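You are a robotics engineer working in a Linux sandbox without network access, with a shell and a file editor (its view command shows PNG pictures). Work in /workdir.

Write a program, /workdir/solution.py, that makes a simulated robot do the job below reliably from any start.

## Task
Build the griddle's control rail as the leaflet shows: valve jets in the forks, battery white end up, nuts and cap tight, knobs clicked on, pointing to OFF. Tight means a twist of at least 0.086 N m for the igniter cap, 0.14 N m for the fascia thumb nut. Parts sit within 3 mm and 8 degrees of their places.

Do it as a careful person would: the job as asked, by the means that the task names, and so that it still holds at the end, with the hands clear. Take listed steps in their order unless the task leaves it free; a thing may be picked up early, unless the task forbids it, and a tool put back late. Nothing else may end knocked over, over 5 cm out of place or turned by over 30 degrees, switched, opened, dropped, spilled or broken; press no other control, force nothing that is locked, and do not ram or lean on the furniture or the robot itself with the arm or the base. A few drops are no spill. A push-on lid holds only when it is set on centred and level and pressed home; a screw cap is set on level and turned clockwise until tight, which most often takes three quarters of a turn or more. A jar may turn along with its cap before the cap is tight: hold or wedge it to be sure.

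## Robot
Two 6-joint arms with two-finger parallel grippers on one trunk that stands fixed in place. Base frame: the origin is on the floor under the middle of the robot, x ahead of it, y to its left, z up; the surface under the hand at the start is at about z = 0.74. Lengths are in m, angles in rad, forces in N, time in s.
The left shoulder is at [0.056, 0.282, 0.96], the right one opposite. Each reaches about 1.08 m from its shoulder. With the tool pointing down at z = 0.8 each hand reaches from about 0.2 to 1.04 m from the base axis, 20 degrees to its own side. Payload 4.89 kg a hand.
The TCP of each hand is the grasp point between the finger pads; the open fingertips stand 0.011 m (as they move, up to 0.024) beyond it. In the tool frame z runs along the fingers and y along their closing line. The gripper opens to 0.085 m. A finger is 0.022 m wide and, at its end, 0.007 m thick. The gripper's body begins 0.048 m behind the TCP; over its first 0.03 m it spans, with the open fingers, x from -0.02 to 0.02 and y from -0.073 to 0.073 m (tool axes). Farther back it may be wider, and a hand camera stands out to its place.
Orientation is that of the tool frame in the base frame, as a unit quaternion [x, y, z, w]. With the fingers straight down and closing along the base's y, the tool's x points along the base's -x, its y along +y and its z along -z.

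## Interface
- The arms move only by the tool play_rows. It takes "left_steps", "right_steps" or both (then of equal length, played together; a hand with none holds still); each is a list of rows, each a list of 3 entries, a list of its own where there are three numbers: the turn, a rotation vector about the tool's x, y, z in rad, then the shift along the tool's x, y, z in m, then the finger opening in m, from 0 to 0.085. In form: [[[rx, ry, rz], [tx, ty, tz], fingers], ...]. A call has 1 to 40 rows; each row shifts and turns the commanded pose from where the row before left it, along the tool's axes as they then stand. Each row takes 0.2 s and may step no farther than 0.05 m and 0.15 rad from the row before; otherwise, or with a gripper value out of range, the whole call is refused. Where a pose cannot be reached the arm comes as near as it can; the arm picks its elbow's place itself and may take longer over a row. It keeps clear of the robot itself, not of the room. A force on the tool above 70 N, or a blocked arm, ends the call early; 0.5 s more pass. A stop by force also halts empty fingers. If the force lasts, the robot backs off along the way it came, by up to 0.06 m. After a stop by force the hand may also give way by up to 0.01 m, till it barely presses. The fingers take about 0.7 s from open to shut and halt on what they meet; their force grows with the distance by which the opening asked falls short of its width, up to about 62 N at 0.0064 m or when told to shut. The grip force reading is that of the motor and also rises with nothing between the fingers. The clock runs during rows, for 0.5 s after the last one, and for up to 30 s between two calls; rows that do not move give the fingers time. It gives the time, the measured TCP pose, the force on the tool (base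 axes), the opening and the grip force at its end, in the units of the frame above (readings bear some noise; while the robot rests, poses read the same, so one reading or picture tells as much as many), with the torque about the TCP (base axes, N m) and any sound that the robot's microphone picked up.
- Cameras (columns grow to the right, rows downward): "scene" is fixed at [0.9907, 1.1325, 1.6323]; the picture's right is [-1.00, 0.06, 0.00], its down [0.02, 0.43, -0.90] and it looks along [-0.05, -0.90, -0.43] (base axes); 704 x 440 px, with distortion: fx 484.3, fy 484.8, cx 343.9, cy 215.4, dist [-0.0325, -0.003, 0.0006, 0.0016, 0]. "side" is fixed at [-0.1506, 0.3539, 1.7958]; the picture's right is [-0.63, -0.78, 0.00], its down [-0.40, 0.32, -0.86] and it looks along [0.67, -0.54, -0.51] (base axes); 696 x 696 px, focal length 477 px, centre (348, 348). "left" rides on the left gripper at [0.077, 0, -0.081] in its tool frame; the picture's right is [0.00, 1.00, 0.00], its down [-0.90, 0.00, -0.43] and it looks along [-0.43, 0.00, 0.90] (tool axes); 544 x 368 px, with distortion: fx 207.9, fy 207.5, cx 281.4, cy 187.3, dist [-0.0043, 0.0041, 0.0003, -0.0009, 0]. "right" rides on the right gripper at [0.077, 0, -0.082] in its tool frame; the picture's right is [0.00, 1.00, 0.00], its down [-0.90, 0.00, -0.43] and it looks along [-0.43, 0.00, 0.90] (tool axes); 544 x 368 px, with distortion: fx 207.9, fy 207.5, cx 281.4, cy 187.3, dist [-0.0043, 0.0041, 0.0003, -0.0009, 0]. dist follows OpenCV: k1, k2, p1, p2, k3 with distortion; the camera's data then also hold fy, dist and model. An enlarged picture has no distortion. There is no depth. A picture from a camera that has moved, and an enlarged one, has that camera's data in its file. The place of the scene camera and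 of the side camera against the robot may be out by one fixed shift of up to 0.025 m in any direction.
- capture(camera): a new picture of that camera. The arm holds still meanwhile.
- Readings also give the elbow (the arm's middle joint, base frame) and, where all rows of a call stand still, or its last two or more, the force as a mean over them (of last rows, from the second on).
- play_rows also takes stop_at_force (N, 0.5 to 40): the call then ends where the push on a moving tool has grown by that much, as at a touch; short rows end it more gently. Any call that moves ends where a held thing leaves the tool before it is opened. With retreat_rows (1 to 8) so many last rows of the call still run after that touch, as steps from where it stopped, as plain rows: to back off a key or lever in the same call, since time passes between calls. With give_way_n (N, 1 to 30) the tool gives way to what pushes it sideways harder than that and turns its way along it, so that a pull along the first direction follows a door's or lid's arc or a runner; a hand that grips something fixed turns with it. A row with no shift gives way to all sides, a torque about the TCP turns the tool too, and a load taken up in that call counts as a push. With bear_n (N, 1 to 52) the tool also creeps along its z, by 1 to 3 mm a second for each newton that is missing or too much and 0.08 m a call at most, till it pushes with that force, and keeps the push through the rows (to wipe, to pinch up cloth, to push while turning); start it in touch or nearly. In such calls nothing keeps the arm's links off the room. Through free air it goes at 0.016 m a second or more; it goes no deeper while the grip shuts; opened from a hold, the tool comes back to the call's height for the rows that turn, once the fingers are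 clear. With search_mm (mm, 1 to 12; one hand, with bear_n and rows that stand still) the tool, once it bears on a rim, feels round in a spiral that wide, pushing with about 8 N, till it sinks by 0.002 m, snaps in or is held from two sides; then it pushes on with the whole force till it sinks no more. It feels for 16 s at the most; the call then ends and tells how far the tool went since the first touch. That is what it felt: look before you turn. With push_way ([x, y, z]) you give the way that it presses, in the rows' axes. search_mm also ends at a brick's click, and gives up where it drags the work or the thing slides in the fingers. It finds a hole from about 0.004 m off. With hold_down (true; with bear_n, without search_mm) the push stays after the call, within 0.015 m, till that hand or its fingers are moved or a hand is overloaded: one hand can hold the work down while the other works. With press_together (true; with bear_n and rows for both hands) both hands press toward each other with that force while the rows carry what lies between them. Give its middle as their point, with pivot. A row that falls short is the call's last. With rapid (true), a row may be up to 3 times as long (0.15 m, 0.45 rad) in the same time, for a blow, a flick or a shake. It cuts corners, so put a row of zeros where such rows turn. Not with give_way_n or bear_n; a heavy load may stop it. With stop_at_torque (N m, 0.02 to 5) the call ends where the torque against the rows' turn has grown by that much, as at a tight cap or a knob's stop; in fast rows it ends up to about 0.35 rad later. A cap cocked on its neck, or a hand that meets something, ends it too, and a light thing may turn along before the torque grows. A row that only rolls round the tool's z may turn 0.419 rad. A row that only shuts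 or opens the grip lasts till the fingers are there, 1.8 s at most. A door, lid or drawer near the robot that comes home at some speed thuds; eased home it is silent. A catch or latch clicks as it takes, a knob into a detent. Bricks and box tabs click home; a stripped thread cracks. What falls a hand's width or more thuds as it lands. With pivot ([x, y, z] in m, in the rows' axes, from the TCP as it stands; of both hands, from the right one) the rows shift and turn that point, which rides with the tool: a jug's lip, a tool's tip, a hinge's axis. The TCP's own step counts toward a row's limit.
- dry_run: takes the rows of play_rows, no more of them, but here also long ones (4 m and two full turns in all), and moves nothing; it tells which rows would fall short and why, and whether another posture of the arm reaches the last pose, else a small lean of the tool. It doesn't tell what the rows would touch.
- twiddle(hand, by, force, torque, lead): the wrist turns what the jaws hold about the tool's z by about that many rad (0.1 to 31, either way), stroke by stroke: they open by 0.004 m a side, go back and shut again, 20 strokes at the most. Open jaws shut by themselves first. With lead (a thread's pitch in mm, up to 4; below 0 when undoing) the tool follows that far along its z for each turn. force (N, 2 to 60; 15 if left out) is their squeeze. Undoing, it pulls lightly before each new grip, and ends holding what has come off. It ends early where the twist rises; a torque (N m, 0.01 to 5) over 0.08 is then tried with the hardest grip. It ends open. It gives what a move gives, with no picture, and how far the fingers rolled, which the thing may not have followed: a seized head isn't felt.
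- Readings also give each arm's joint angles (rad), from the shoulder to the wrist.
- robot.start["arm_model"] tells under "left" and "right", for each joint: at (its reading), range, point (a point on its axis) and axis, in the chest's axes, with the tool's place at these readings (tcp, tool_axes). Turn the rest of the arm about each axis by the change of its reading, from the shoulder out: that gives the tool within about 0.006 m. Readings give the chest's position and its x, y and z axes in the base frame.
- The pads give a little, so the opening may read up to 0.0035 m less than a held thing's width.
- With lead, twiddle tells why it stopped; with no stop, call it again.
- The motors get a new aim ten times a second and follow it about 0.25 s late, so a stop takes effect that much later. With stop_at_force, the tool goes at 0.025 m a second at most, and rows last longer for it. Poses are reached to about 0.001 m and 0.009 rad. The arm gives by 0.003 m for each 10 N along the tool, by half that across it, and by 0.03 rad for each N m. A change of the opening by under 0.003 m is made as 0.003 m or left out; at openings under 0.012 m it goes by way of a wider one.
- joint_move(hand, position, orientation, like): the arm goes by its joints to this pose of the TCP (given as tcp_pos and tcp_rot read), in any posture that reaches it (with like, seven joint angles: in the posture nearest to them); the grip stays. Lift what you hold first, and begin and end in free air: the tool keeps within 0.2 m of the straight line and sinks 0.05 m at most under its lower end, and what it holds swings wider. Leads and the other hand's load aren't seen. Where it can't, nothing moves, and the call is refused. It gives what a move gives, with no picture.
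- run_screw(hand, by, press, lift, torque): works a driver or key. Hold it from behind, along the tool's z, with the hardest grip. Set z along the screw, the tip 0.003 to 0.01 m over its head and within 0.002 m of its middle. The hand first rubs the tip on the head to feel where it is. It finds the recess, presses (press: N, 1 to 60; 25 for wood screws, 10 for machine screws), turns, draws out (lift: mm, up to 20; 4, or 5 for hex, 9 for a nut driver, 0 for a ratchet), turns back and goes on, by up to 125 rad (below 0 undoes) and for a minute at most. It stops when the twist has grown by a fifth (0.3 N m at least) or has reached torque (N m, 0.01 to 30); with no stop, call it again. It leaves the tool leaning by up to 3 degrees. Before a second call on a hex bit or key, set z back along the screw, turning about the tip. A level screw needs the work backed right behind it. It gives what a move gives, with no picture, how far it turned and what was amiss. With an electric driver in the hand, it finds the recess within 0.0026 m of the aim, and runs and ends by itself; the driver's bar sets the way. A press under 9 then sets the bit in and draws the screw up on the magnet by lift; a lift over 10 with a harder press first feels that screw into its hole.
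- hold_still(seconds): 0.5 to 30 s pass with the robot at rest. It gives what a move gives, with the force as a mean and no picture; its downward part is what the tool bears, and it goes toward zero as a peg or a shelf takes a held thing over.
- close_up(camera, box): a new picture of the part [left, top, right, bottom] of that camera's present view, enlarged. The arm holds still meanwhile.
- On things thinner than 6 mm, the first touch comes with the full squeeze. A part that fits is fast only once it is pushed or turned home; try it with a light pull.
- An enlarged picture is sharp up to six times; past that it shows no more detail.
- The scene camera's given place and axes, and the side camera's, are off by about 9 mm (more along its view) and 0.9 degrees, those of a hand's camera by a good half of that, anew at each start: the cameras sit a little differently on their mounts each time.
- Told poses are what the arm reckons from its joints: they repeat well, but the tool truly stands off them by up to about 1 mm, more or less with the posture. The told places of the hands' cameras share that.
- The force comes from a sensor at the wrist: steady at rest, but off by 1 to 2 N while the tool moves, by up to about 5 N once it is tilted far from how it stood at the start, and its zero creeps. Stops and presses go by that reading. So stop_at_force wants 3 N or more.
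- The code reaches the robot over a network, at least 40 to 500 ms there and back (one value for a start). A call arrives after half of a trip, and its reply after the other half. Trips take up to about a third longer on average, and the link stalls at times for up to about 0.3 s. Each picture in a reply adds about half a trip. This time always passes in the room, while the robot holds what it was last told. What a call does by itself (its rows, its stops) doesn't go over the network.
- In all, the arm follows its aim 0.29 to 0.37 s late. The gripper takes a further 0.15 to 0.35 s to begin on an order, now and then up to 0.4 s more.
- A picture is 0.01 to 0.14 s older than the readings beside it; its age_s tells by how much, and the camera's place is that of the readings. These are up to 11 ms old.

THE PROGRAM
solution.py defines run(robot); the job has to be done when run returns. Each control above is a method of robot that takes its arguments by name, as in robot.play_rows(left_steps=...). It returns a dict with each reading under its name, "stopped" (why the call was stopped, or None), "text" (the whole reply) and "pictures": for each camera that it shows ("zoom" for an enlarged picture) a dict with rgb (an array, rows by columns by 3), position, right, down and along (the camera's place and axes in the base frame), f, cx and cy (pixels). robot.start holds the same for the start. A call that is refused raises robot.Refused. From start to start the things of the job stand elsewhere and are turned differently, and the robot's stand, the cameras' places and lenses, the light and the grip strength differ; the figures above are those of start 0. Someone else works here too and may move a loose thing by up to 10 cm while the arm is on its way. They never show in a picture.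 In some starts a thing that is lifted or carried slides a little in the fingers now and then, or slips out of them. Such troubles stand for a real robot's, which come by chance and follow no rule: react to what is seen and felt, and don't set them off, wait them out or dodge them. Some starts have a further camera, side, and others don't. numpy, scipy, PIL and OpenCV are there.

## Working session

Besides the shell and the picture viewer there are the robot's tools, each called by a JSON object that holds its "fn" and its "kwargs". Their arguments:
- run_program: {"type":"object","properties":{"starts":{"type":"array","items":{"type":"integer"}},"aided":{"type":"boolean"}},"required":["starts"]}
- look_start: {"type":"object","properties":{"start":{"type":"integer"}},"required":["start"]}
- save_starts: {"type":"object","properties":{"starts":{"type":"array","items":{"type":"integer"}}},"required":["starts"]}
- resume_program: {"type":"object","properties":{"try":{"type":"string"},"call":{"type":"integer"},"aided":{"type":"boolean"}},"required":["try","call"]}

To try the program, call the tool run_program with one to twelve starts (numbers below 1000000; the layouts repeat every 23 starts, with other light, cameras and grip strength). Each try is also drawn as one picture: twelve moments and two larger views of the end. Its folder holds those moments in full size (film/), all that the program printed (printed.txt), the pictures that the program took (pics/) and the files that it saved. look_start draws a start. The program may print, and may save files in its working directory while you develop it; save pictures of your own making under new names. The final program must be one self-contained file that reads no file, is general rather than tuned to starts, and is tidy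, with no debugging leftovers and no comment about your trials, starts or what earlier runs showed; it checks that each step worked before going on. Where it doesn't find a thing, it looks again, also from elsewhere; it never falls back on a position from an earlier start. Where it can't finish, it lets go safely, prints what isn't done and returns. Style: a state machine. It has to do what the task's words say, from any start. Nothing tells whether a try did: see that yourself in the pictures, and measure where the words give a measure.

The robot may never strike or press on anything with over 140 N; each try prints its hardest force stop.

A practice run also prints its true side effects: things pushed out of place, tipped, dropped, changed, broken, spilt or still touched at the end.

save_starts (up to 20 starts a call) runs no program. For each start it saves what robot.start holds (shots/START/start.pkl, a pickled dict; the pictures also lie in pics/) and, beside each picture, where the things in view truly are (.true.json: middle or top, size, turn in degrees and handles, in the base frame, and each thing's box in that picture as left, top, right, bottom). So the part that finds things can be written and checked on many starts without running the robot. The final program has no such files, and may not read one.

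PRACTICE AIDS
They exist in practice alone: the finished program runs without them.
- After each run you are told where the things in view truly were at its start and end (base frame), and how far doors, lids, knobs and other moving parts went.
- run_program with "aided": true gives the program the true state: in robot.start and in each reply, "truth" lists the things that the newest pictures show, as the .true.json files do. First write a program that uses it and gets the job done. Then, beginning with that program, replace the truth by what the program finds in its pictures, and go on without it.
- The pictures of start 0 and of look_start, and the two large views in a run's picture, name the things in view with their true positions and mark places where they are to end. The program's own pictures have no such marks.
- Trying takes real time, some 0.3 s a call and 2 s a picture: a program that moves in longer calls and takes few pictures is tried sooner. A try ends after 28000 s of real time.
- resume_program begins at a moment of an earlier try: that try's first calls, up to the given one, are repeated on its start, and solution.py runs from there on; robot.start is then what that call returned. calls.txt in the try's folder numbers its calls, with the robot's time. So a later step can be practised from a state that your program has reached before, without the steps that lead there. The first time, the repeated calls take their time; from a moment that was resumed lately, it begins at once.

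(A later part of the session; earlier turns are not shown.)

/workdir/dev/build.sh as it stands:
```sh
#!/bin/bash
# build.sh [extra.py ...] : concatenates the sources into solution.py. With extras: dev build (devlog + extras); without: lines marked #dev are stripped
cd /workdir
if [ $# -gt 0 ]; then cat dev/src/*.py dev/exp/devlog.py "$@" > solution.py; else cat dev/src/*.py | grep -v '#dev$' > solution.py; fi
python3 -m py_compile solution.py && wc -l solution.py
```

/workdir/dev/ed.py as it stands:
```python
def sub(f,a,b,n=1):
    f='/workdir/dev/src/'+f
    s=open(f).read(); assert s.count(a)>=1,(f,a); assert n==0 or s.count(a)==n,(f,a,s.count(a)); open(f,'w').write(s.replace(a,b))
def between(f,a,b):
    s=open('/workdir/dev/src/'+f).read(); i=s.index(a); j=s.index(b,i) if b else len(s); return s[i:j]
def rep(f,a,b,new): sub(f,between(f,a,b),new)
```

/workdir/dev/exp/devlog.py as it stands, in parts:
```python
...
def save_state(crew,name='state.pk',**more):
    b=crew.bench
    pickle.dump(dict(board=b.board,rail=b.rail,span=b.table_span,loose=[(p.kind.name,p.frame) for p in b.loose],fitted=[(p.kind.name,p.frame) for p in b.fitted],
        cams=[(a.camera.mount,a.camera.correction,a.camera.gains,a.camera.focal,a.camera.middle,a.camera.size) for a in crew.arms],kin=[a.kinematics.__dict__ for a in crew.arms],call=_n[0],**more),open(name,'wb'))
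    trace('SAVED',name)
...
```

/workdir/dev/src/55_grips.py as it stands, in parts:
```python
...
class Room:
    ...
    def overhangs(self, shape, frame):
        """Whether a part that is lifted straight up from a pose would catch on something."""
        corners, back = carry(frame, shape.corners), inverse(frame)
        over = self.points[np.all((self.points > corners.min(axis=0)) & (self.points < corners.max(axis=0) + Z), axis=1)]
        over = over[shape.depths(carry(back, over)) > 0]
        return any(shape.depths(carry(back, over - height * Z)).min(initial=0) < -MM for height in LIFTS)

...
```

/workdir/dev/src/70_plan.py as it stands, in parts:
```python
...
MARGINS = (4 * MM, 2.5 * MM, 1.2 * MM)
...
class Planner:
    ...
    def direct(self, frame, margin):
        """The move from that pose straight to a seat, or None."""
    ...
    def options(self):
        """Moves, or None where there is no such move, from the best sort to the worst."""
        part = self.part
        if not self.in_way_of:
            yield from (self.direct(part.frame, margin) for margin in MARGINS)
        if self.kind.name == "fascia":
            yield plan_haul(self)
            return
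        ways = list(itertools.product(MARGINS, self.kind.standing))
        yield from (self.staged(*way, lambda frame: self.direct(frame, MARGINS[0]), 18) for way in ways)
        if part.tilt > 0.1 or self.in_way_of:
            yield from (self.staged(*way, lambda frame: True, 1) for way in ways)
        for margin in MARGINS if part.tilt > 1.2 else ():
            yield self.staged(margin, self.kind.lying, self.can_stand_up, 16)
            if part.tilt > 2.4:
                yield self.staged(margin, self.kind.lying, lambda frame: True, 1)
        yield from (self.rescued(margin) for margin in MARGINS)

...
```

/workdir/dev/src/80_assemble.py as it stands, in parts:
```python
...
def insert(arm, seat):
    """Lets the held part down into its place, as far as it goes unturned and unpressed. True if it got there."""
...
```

{"fn": "resume_program", "kwargs": {"try": "042_start202", "call": 299, "aided": true}}

```text
start 202: the program ran to its end; ended at 1606 s after 421 calls; force stops 0; side effects: none; picture: runs/050_start202/film.png
truly, at the start (base frame, m): gas valve middle [0.824, 0.194, 0.783], turned 15.0 degrees; gas valve middle [0.925, 0.306, 0.783], turned 32.0 degrees; gas valve middle [0.722, 0.209, 0.783], turned -111.0 degrees; gas valve middle [0.965, 0.236, 0.783], turned -97.0 degrees; igniter barrel middle [0.876, 0.203, 0.778], turned 132.0 degrees; igniter battery middle [0.667, -0.044, 0.765], turned 89.0 degrees; control fascia middle [0.975, -0.115, 0.757], turned -90.0 degrees; burner knob middle [0.79, -0.548, 0.759], turned -44.0 degrees; burner knob middle [0.883, -0.529, 0.765], turned -103.0 degrees; burner knob middle [0.869, -0.375, 0.765], turned -22.0 degrees; burner knob middle [0.935, -0.416, 0.765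], turned 119.0 degrees; igniter cap middle [0.742, -0.112, 0.766], turned -52.0 degrees; fascia thumb nut middle [0.682, -0.205, 0.747], turned -106.0 degrees; fascia thumb nut middle [0.705, -0.304, 0.759], turned 28.0 degrees; gas rail middle [0.845, -0.102, 0.798], turned -90.0 degrees
truly, at the end (base frame, m): gas valve middle [0.799, -0.021, 0.823], turned -113.0 degrees; gas valve middle [0.825, 0.039, 0.823], turned -111.0 degrees; gas valve middle [0.711, -0.228, 0.823], turned -113.0 degrees; gas valve middle [0.736, -0.168, 0.823], turned -114.0 degrees; igniter barrel middle [0.754, -0.088, 0.818], turned 67.0 degrees; igniter battery middle [0.667, -0.044, 0.765], turned 89.0 degrees; control fascia middle [0.754, -0.088, 0.824], turned -113.0 degrees; burner knob middle [0.791, -0.549, 0.759], turned -45.0 degrees; burner knob middle [0.884, -0.529, 0.765], turned -103.0 degrees; burner knob middle [0.865, -0.385, 0.765], turned -26.0 degrees; burner knob middle [0.784, -0.352, 0.765], turned 120.0 degrees; igniter cap middle [0.715, -0.102, 0.766], turned -62.0 degrees; fascia thumb nut middle [0.682, -0.205, 0.747], turned -106.0 degrees; fascia thumb nut middle [0.705, -0.304, 0.759], turned 28.0 degrees; gas rail middle [0.759, -0.077, 0.798], turned -113.0 degrees; griddle board middle [0.86, -0.115, 0.753], turned -90.0 degrees
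line_up: the fascia is not seen between the fingers
draw_back: the fascia does not go into its place
examine: the fascia is not seen in its place
draw_back: the fascia does not go into its place
examine: the fascia is not seen in its place
draw_back: the fascia does not go into its place
examine: the fascia is not seen in its place
```

```bash
cd /workdir; grep -v '   \. \|   \* \|still there' runs/050_start202/log.txt | cut -c1-220 | head -90
```

```text
[1]    > hold_still r {'seconds': 0.5} [ 478.2 -599.4 1047.9] F [ 0.1  0.3 -0.2] M [-0.01  0.03 -0.01] w 0.0365 
[1] STATE look_round
[13] rough 0.7391
[27] sighted [-6. -2. -6. -2. -6.  2.  0.  0.  0.  2.] [-0.7 -0.1 -0.7 -0.1  0.7 -0.6  0.6  0.9  0.1 -0.1]
[27] gauge right [ 0.8439 -0.1147  0.7518] [ 0.8441 -0.1168  0.7518] [0.7  0.61 0.68 0.63 0.65 0.59 0.64] [0.0031 0.0017 0.0074]
[42] sighted [-2.  4. -2.  4. -4.  4. -2.  0. -2.  0.] [-0.3  0.3 -0.3  0.3  0.5  0.4 -0.7 -0.9  0.9 -0.1]
[42] gauge left [ 0.8441 -0.1145  0.754 ] [ 0.8444 -0.1142  0.754 ] [0.68 0.66 0.64 0.7  0.67 0.57 0.6 ] [-0.0013  0.0025 -0.0101]
[42] fascia matches [0.37]
[47] inspect [ 0.6797 -0.2059  0.7529] ['nut', 'battery'] nut [ 681.  -205.   747.2] yaw 42.7 tilt 0.0 s 0.89
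[51] inspect [ 0.6543 -0.0377  0.7529] ['nut', 'battery'] battery [666.1 -43.8 765.7] yaw 98.6 tilt 0.0 s 0.87
[55] inspect [ 0.7393 -0.1109  0.7649] ['cap'] cap [ 741.2 -111.9  766.2] yaw 95.3 tilt 0.0 s 0.86
[59] inspect [ 0.7881 -0.3494  0.7649] ['knob'] knob [ 782.4 -351.7  765.6] yaw -150.1 tilt 0.0 s 0.81
[63] inspect [ 0.8654 -0.381   0.7649] ['knob'] knob [ 868.4 -374.2  765.7] yaw 69.8 tilt 0.0 s 0.77
[67] inspect [ 0.8757 -0.5291  0.7649] ['knob'] knob [ 882.7 -528.9  765.5] yaw -13.1 tilt 0.0 s 0.81
[71] inspect [ 0.7856 -0.5383  0.7529] ['knob'] knob [ 789.4 -548.4  760.1] yaw 40.8 tilt 25.5 s 0.80
[75] inspect [ 0.7062 -0.3043  0.7649] ['nut'] nut [ 704.  -304.   759.4] yaw 63.2 tilt 0.0 s 0.70
[75] HAVE fascia [ 929.3 -158.8  765.4] yaw -11.5 tilt 2.3 s 0.81
[75] HAVE nut [ 681.  -205.   747.2] yaw 42.7 tilt 0.0 s 0.89
[75] HAVE battery [666.1 -43.8 765.7] yaw 98.6 tilt 0.0 s 0.87
[75] HAVE cap [ 741.2 -111.9  766.2] yaw 95.3 tilt 0.0 s 0.86
[75] HAVE knob [ 782.4 -351.7  765.6] yaw -150.1 tilt 0.0 s 0.81
[75] HAVE knob [ 868.4 -374.2  765.7] yaw 69.8 tilt 0.0 s 0.77
[75] HAVE knob [ 882.7 -528.9  765.5] yaw -13.1 tilt 0.0 s 0.81
[75] HAVE knob [ 789.4 -548.4  760.1] yaw 40.8 tilt 25.5 s 0.80
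[75] HAVE nut [ 704.  -304.   759.4] yaw 63.2 tilt 0.0 s 0.70
[75] truth [('gas valve', [0.86, -0.035, 0.823], -90.0, 0, [0.792, 0.854]), ('gas valve', [0.86, 0.03, 0.823], -90.0, 0, [0.792, 0.854]), ('gas valve', [0.86, -0.26, 0.823], -90.0, 0, [0.792, 0.854]), ('gas valve', [0.86
[75] STATE choose
[75] MOVE fascia [ 929.3 -158.8  765.4] yaw -11.5 tilt 2.3 s 0.81 ('right', True, 0.004) [ 0.8441 -0.1146  0.8189]
[75] STATE pick
[81] track 0.71 [ 0.    0.   -0.23 -0.14 -0.08 -0.05]
[83] refound fascia [ 929.2 -158.9  765.8] yaw -11.5 tilt 2.0 s 0.84 [-0.0371 -0.0815  0.3959]
[85]    > 12 r {'stop_at_force': 5} [ 928.9 -157.7  781.5] F [-0.9  0.   0.7] M [ 0.01 -0.12 -0.01] w 0.0693 
[87] shut 0.058 0.058
[87] overhung True
[88]    > 7 r {'stop_at_force': 11} [ 929.4 -157.9  811.1] F [-0.5 -0.5 -3.8] M [ 0.09 -0.09 -0.03] w 0.058 
[88] STATE line_up
[90] SETBACK the fascia is not seen between the fingers
[90] STATE recover
[91]    > hold_still r {'seconds': 0.5} [ 754.8 -114.5  897. ] F [ 5.2 -1.2 -2.5] M [ 0.05 -0.47  0.58] w 0.058 
[95]    > 23 r {'stop_at_force': 4} [ 928.3 -158.2  774.7] F [1.  1.3 0.9] M [-0.39  0.07  0.05] w 0.058  | stopped in row 17 (right hand): the force on the tool changed by as much as was asked
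[98] STATE look_round
[110] track 0.16 [ 0.   -0.    0.91  1.74 -0.68  0.09]
[110] bar 0.3506 [  0.     0.   -26.   764.26 -94.46 797.88]
[110] track 0.72 [ 0.   -0.   -1.62 -0.22  1.41  0.13]
[110] fascia matches [0.39]
[114] inspect [ 0.8624 -0.391   0.7649] ['knob'] knob [ 864.3 -385.   765.7] yaw 63.9 tilt 0.0 s 0.80
[118] inspect [ 0.7214 -0.1077  0.7649] ['cap'] cap [ 723.5 -105.3  766.3] yaw -24.4 tilt 0.0 s 0.89
[118] HAVE nut [ 681.  -205.   747.2] yaw 42.7 tilt 0.0 s 0.89
[118] HAVE battery [666.1 -43.8 765.7] yaw 98.6 tilt 0.0 s 0.87
[118] HAVE knob [ 782.4 -351.7  765.6] yaw -150.1 tilt 0.0 s 0.81
[118] HAVE knob [ 882.7 -528.9  765.5] yaw -13.1 tilt 0.0 s 0.81
[118] HAVE knob [ 789.4 -548.4  760.1] yaw 40.8 tilt 25.5 s 0.80
[118] HAVE nut [ 704.  -304.   759.4] yaw 63.2 tilt 0.0 s 0.70
[118] HAVE fascia [ 927.7 -158.7  758.3] yaw -11.5 tilt 0.0 s 0.84
[118] HAVE knob [ 864.3 -385.   765.7] yaw 63.9 tilt 0.0 s 0.80
[118] HAVE cap [ 723.5 -105.3  766.3] yaw -24.4 tilt 0.0 s 0.89
[118] truth [('gas valve', [0.815, -0.029, 0.823], -117.0, 0, [0.792, 0.854]), ('gas valve', [0.845, 0.029, 0.823], -117.0, 0, [0.792, 0.854]), ('gas valve', [0.705, -0.229, 0.83], -130.0, 10, [0.794, 0.865]), ('gas valv
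[118] STATE choose
[118] MOVE fascia [ 927.7 -158.7  758.3] yaw -11.5 tilt 0.0 s 0.84 ('right', True, 0.004) [ 0.764  -0.093   0.8189]
[118] STATE pick
[124] track 0.73 [ 0.   -0.    0.06  0.33  0.23  0.06]
[126] refound fascia [ 927.7 -159.1  757.9] yaw -11.4 tilt 0.0 s 0.84 [ 0.001  -0.4267 -0.3601]
[128]    > 13 r {'stop_at_force': 5} [ 927.3 -159.   774.4] F [-0.6  0.2  0.5] M [ 0.   -0.08  0.  ] w 0.0693 
[130] shut 0.058 0.058
[130] overhung False
[131]    > 7 r {'stop_at_force': 11} [ 927.7 -159.3  804.5] F [-0.6  0.4 -3.4] M [-0.04 -0.1  -0.04] w 0.058 
[131] STATE line_up
[133] hold 0.87 0.87 0.87 [-0.05  0.06  0.1   1.19  0.4   2.14] [1.17 0.4  2.17]
[133] off centre right 0.2408
[133] track 0.7 [-0.    0.    0.   -0.36 -0.27 -0.07]
[133] STATE insert
[137]    > 22 r {'stop_at_force': 4} [765.1 -92.3 859.6] F [-0.6 -0.1 -1. ] M [-0.11  0.01 -0.03] w 0.058  | stopped in row 14 (right hand): the force on the tool changed by as much as was asked
[137] touch (17.74, array([ 0.09, -0.18]), array([-0.41,  0.13, -0.02]))
[138]    > 6 r {'bear_n': 10} [764.8 -92.5 859.1] F [-1.9 -0.8  7.8] M [-0.12  0.1  -0.01] w 0.058 
[139] hold 0.41 0.87 0.87 [ 0.17  4.44 -0.02  0.21 -0.07 -0.21] [ 0.19 -0.07 -0.19]
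[139] off centre right 0.2003
[139] height (17.45, array([-0.3 , -0.99]), array([-4.77, -0.36, -0.11]))
[140]    > 3 r {'bear_n': 10, 'search_mm': 4} [763.7 -93.2 859. ] F [-0.9 -0.7 -2.1] M [ 0.22 -0.2  -0.02] w 0.058 the right tool went since the first touch: [-0.0012, -0.0007, -0.0001] |  | stopped in row 3 (right hand)
[141]    > 6 r {'bear_n': 10} [764.1 -92.7 859. ] F [-1.8 -0.6  7.4] M [ 0.03 -0.03 -0.14] w 0.058 
[142] hold 0.83 0.88 0.83 [ 0.02  0.44 -0.22 -0.27 -0.14  0.36] [-0.26 -0.14  0.34]
[142] off centre right 0.1148
[142] height (17.0, array([-0.64, -0.83]), array([-4.54, -0.39,  0.11]))
[143]    > 6 r {'bear_n': 2} [763.7 -93.2 859.2] F [ 0.  -0.3 -2.7] M [ 0.06 -0.13 -0.13] w 0.058 
[143] STATE draw_back
[144]    > 14 r {'stop_at_force': 8} [763.3 -93.  897.3] F [-0.5 -0.1 -2.6] M [ 0.04 -0.08 -0.03] w 0.058 
[144] STATE line_up
[146] hold 0.83 0.86 0.83 [ 0.01  0.33  0.06 -0.13  0.11 -0.01] [-0.12  0.11 -0.02]
[146] off centre right 0.1788
[146] track 0.76 [-0.    0.    0.01 -0.17  0.51  0.16]
[146] STATE insert
```

```bash
cd /workdir/dev; cat > /tmp/e.py <<'EOF'
import sys; sys.path.insert(0,'/workdir/dev')
from ed import *
sub('70_plan.py','''        part = self.part
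        if not self.in_way_of:
            yield from (self.direct(part.frame, margin) for margin in MARGINS)
        if self.kind.name == "fascia":
''','''        part, is_fascia = self.part, self.kind.name == "fascia"
        if not self.in_way_of and not (is_fascia and self.room.overhangs(*part.body)):
            yield from (self.direct(part.frame, margin) for margin in MARGINS)
        if is_fascia:
''')
EOF
python3 /tmp/e.py; cat >> exp/plain.py <<'EOF'
_plan_step = plan_step
def plan_step(crew, kind):
    save_state(crew, f'plan_{_n[0]}.pk')
    return _plan_step(crew, kind)
EOF
./build.sh dev/exp/plain.py
```

```text
3016 solution.py
```

{"fn": "resume_program", "kwargs": {"try": "050_start202", "call": 299, "aided": true}}

```text
start 202: the program ran to its end; ended at 965 s after 132 calls; force stops 0; side effects: none; picture: runs/051_start202/film.png
truly, at the start (base frame, m): gas valve middle [0.824, 0.194, 0.783], turned 15.0 degrees; gas valve middle [0.925, 0.306, 0.783], turned 32.0 degrees; gas valve middle [0.722, 0.209, 0.783], turned -111.0 degrees; gas valve middle [0.965, 0.236, 0.783], turned -97.0 degrees; igniter barrel middle [0.876, 0.203, 0.778], turned 132.0 degrees; igniter battery middle [0.667, -0.044, 0.765], turned 89.0 degrees; control fascia middle [0.975, -0.115, 0.757], turned -90.0 degrees; burner knob middle [0.79, -0.548, 0.759], turned -44.0 degrees; burner knob middle [0.883, -0.529, 0.765], turned -103.0 degrees; burner knob middle [0.869, -0.375, 0.765], turned -22.0 degrees; burner knob middle [0.935, -0.416, 0.765], turned 119.0 degrees; igniter cap middle [0.742, -0.112, 0.766], turned -52.0 degrees; fascia thumb nut middle [0.682, -0.205, 0.747], turned -106.0 degrees; fascia thumb nut middle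 [0.705, -0.304, 0.759], turned 28.0 degrees; gas rail middle [0.845, -0.102, 0.798], turned -90.0 degrees
truly, at the end (base frame, m): gas valve middle [0.86, -0.035, 0.823], turned -90.0 degrees; gas valve middle [0.86, 0.03, 0.823], turned -90.0 degrees; gas valve middle [0.86, -0.26, 0.823], turned -90.0 degrees; gas valve middle [0.86, -0.195, 0.823], turned -90.0 degrees; igniter barrel middle [0.845, -0.115, 0.818], turned 90.0 degrees; igniter battery middle [0.667, -0.044, 0.765], turned 89.0 degrees; control fascia middle [0.845, -0.114, 0.824], turned -90.0 degrees; burner knob middle [0.883, -0.529, 0.765], turned -103.0 degrees; burner knob middle [0.782, -0.229, 0.765], turned -30.0 degrees; burner knob middle [0.784, -0.352, 0.765], turned 120.0 degrees; igniter cap middle [0.742, -0.112, 0.766], turned -52.0 degrees; fascia thumb nut middle [0.682, -0.205, 0.747], turned -106.0 degrees; fascia thumb nut middle [0.705, -0.304, 0.759], turned 28.0 degrees; gas rail middle [0.845, -0.102, 0.798], turned -90.0 degrees; griddle board middle [0.86, -0.115, 0.753], turned -90.0 degrees; griddle leaflet middle [1.173, -0.008, 0.873], turned -97.0 degrees
```

```bash
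cd /workdir; sed -n '/STATE choose/,$p' runs/051_start202/log.txt | grep -v '   \. \|   \* \|still there\|truth' | cut -c1-220 | head -70
```

```text
[75] STATE choose
[75] SAVED plan_75.pk
[75] MOVE knob [ 868.6 -374.2  765.5] yaw 67.1 tilt 0.0 s 0.79 ('right', False, 0.0025) [ 0.7816 -0.2287  0.7524]
[75] STATE pick
[77] refound knob [ 868.6 -374.3  765.6] yaw 67.3 tilt 0.0 s 0.79 [ 0.0134 -0.0635  0.0337]
[79]    > 12 r {'stop_at_force': 5} [ 862.  -391.2  786.7] F [-0.6 -0.9  2.6] M [-0.17 -0.01 -0.03] w 0.032 
[81] shut 0.024 0.024
[81] overhung True
[81] way out [-0.0083 -0.0125  0.    ]
[82]    > 6 r {'stop_at_force': 8} [ 854.  -403.3  788.6] F [ 0.  -0.7  2.2] M [-0.13  0.04  0.02] w 0.024 
[83]    > 7 r {'stop_at_force': 11} [ 853.5 -403.2  818.5] F [-0.6 -1.   1.5] M [-0.05 -0.04 -0.03] w 0.024 
[83] STATE set_down
[85] hold 0.8 0.81 0.8 [-0.05 -0.11  0.42  1.4   0.31 -0.05] [0.89 0.29 0.58]
[85] off centre right 0.1743
[87]    > 4 r {'stop_at_force': 6} [ 772.3 -244.4  790.9] F [-0.2 -1.4  2.4] M [-0.09  0.07  0.09] w 0.024 
[88]    > 10 r {'stop_at_force': 3} [ 772.3 -244.5  786.8] F [-0.1 -0.6  2.7] M [-0.07  0.    0.  ] w 0.024  | stopped in row 8 (right hand): the force on the tool changed by as much as was asked
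[90] STATE choose
[90] SAVED plan_90.pk
[90] MOVE fascia [ 929.6 -158.9  765.5] yaw -11.6 tilt 2.3 s 0.84 False [ 0.9416 -0.1556  0.7524]
[90] STATE haul
[95] refound fascia [ 929.2 -158.3  765.4] yaw -11.9 tilt 2.3 s 0.63 [-0.3482  0.6003 -0.0477]
[97]    > 8 l {'stop_at_force': 6} [971.8  70.7 781.9] F [ 0.  -0.1 -0.7] M [ 0.03 -0.04  0.03] w 0.0 
[100]    > 8 r {'stop_at_force': 6} [ 881.8 -385.4  781.2] F [-0.3 -0.3  0.8] M [ 0.07 -0.05 -0.01] w 0.0 
[103]    > 6 l {'bear_n': 18, 'press_together': True} [972.   65.8 779.9] F [ 3.  18.  -1.8] M [ 0.13 -0.15  0.04] w 0.0 
[103] span -0.0369
[104]    > 7 l {'bear_n': 18, 'press_together': True} [937.   72.6 780.3] F [ 0.1 19.5 -1.8] M [ 0.36 -0.03  0.17] w 0.0 
[104] span 0.0593
[105] drawn off [(array([0.9351, 0.0763, 0.7801]), array([ 0.3, -0.3, -1.9])), (array([ 0.9429, -0.3846,  0.78  ]), array([-0.2, -0.6, -0.2]))]
[106] drawn off [(array([0.9348, 0.0822, 0.7798]), array([ 0.6, -0.5, -1.1])), (array([ 0.9431, -0.3907,  0.7799]), array([-0.5,  0.2, -0.2]))]
[107] STATE choose
[107] SAVED plan_107.pk
[107] MOVE fascia [ 941.6 -155.6  757.8] yaw -0.0 tilt 0.0 s 0.84 ('right', True, 0.004) [ 0.8442 -0.1146  0.8184]
[107] STATE pick
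[113] track 0.73 [-0.    0.   -0.16 -0.2   0.2   0.18]
[115] refound fascia [ 941.2 -155.4  757.7] yaw -0.0 tilt 0.0 s 0.89 [-0.3505  0.2029 -0.0781]
[117]    > 12 r {'stop_at_force': 5} [ 940.6 -159.7  773.9] F [-0.7 -0.6 -0.1] M [ 0.11 -0.14 -0.01] w 0.0693 
[119] shut 0.058 0.058
[119] overhung False
[120]    > 7 r {'stop_at_force': 11} [ 941.2 -159.3  804.1] F [-0.7 -0.2 -3.1] M [ 0.07 -0.11 -0.05] w 0.058 
[120] STATE line_up
[122] hold 0.9 0.9 0.9 [ 0.11  0.02 -0.03  1.38  0.26 -0.19] [ 1.34  0.25 -0.14]
[122] off centre right 0.3272
[122] track 0.7 [ 0.    0.    0.    0.14 -0.74  0.2 ]
[122] STATE insert
[126]    > 22 r {'stop_at_force': 4} [ 844.6 -118.3  857.2] F [ 0.1 -1.6 -2.8] M [ 0.1  -0.01  0.02] w 0.058  | stopped in row 16 (right hand): the force on the tool changed by as much as was asked
[126] touch (15.77, array([-0.02, -0.71]), array([-0.12,  0.1 , -0.26]))
[127]    > 6 r {'bear_n': 10} [ 844.9 -118.1  841.9] F [-1.7 -4.9  1.2] M [ 0.05 -0.09  0.06] w 0.058 
[128]    > 6 r {'bear_n': 10} [ 844.9 -118.1  841.9] F [-2.9 -4.9  7.7] M [0.01 0.04 0.09] w 0.058 
[128] height (0.47, array([ 0.31, -0.54]), array([-0.2 ,  0.01, -0.19]))
[129]    > 6 r {'bear_n': 2} [ 844.9 -118.1  841.9] F [-1.  -4.5 -1.4] M [ 0.02 -0.08  0.07] w 0.058 
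[129] STATE fasten
[129] STATE release
[131] STATE verify
[132] after 0.88 [ 0.14 -0.03 -0.07 -0.19  0.97  0.34]
[132] STATE tick_off
[132] DONE fascia
[132] SAVED state6.pk
```

```bash
cd /workdir; dev/build.sh dev/exp/none.py; cat dev/exp/none.py
```

```text
2979 solution.py
```

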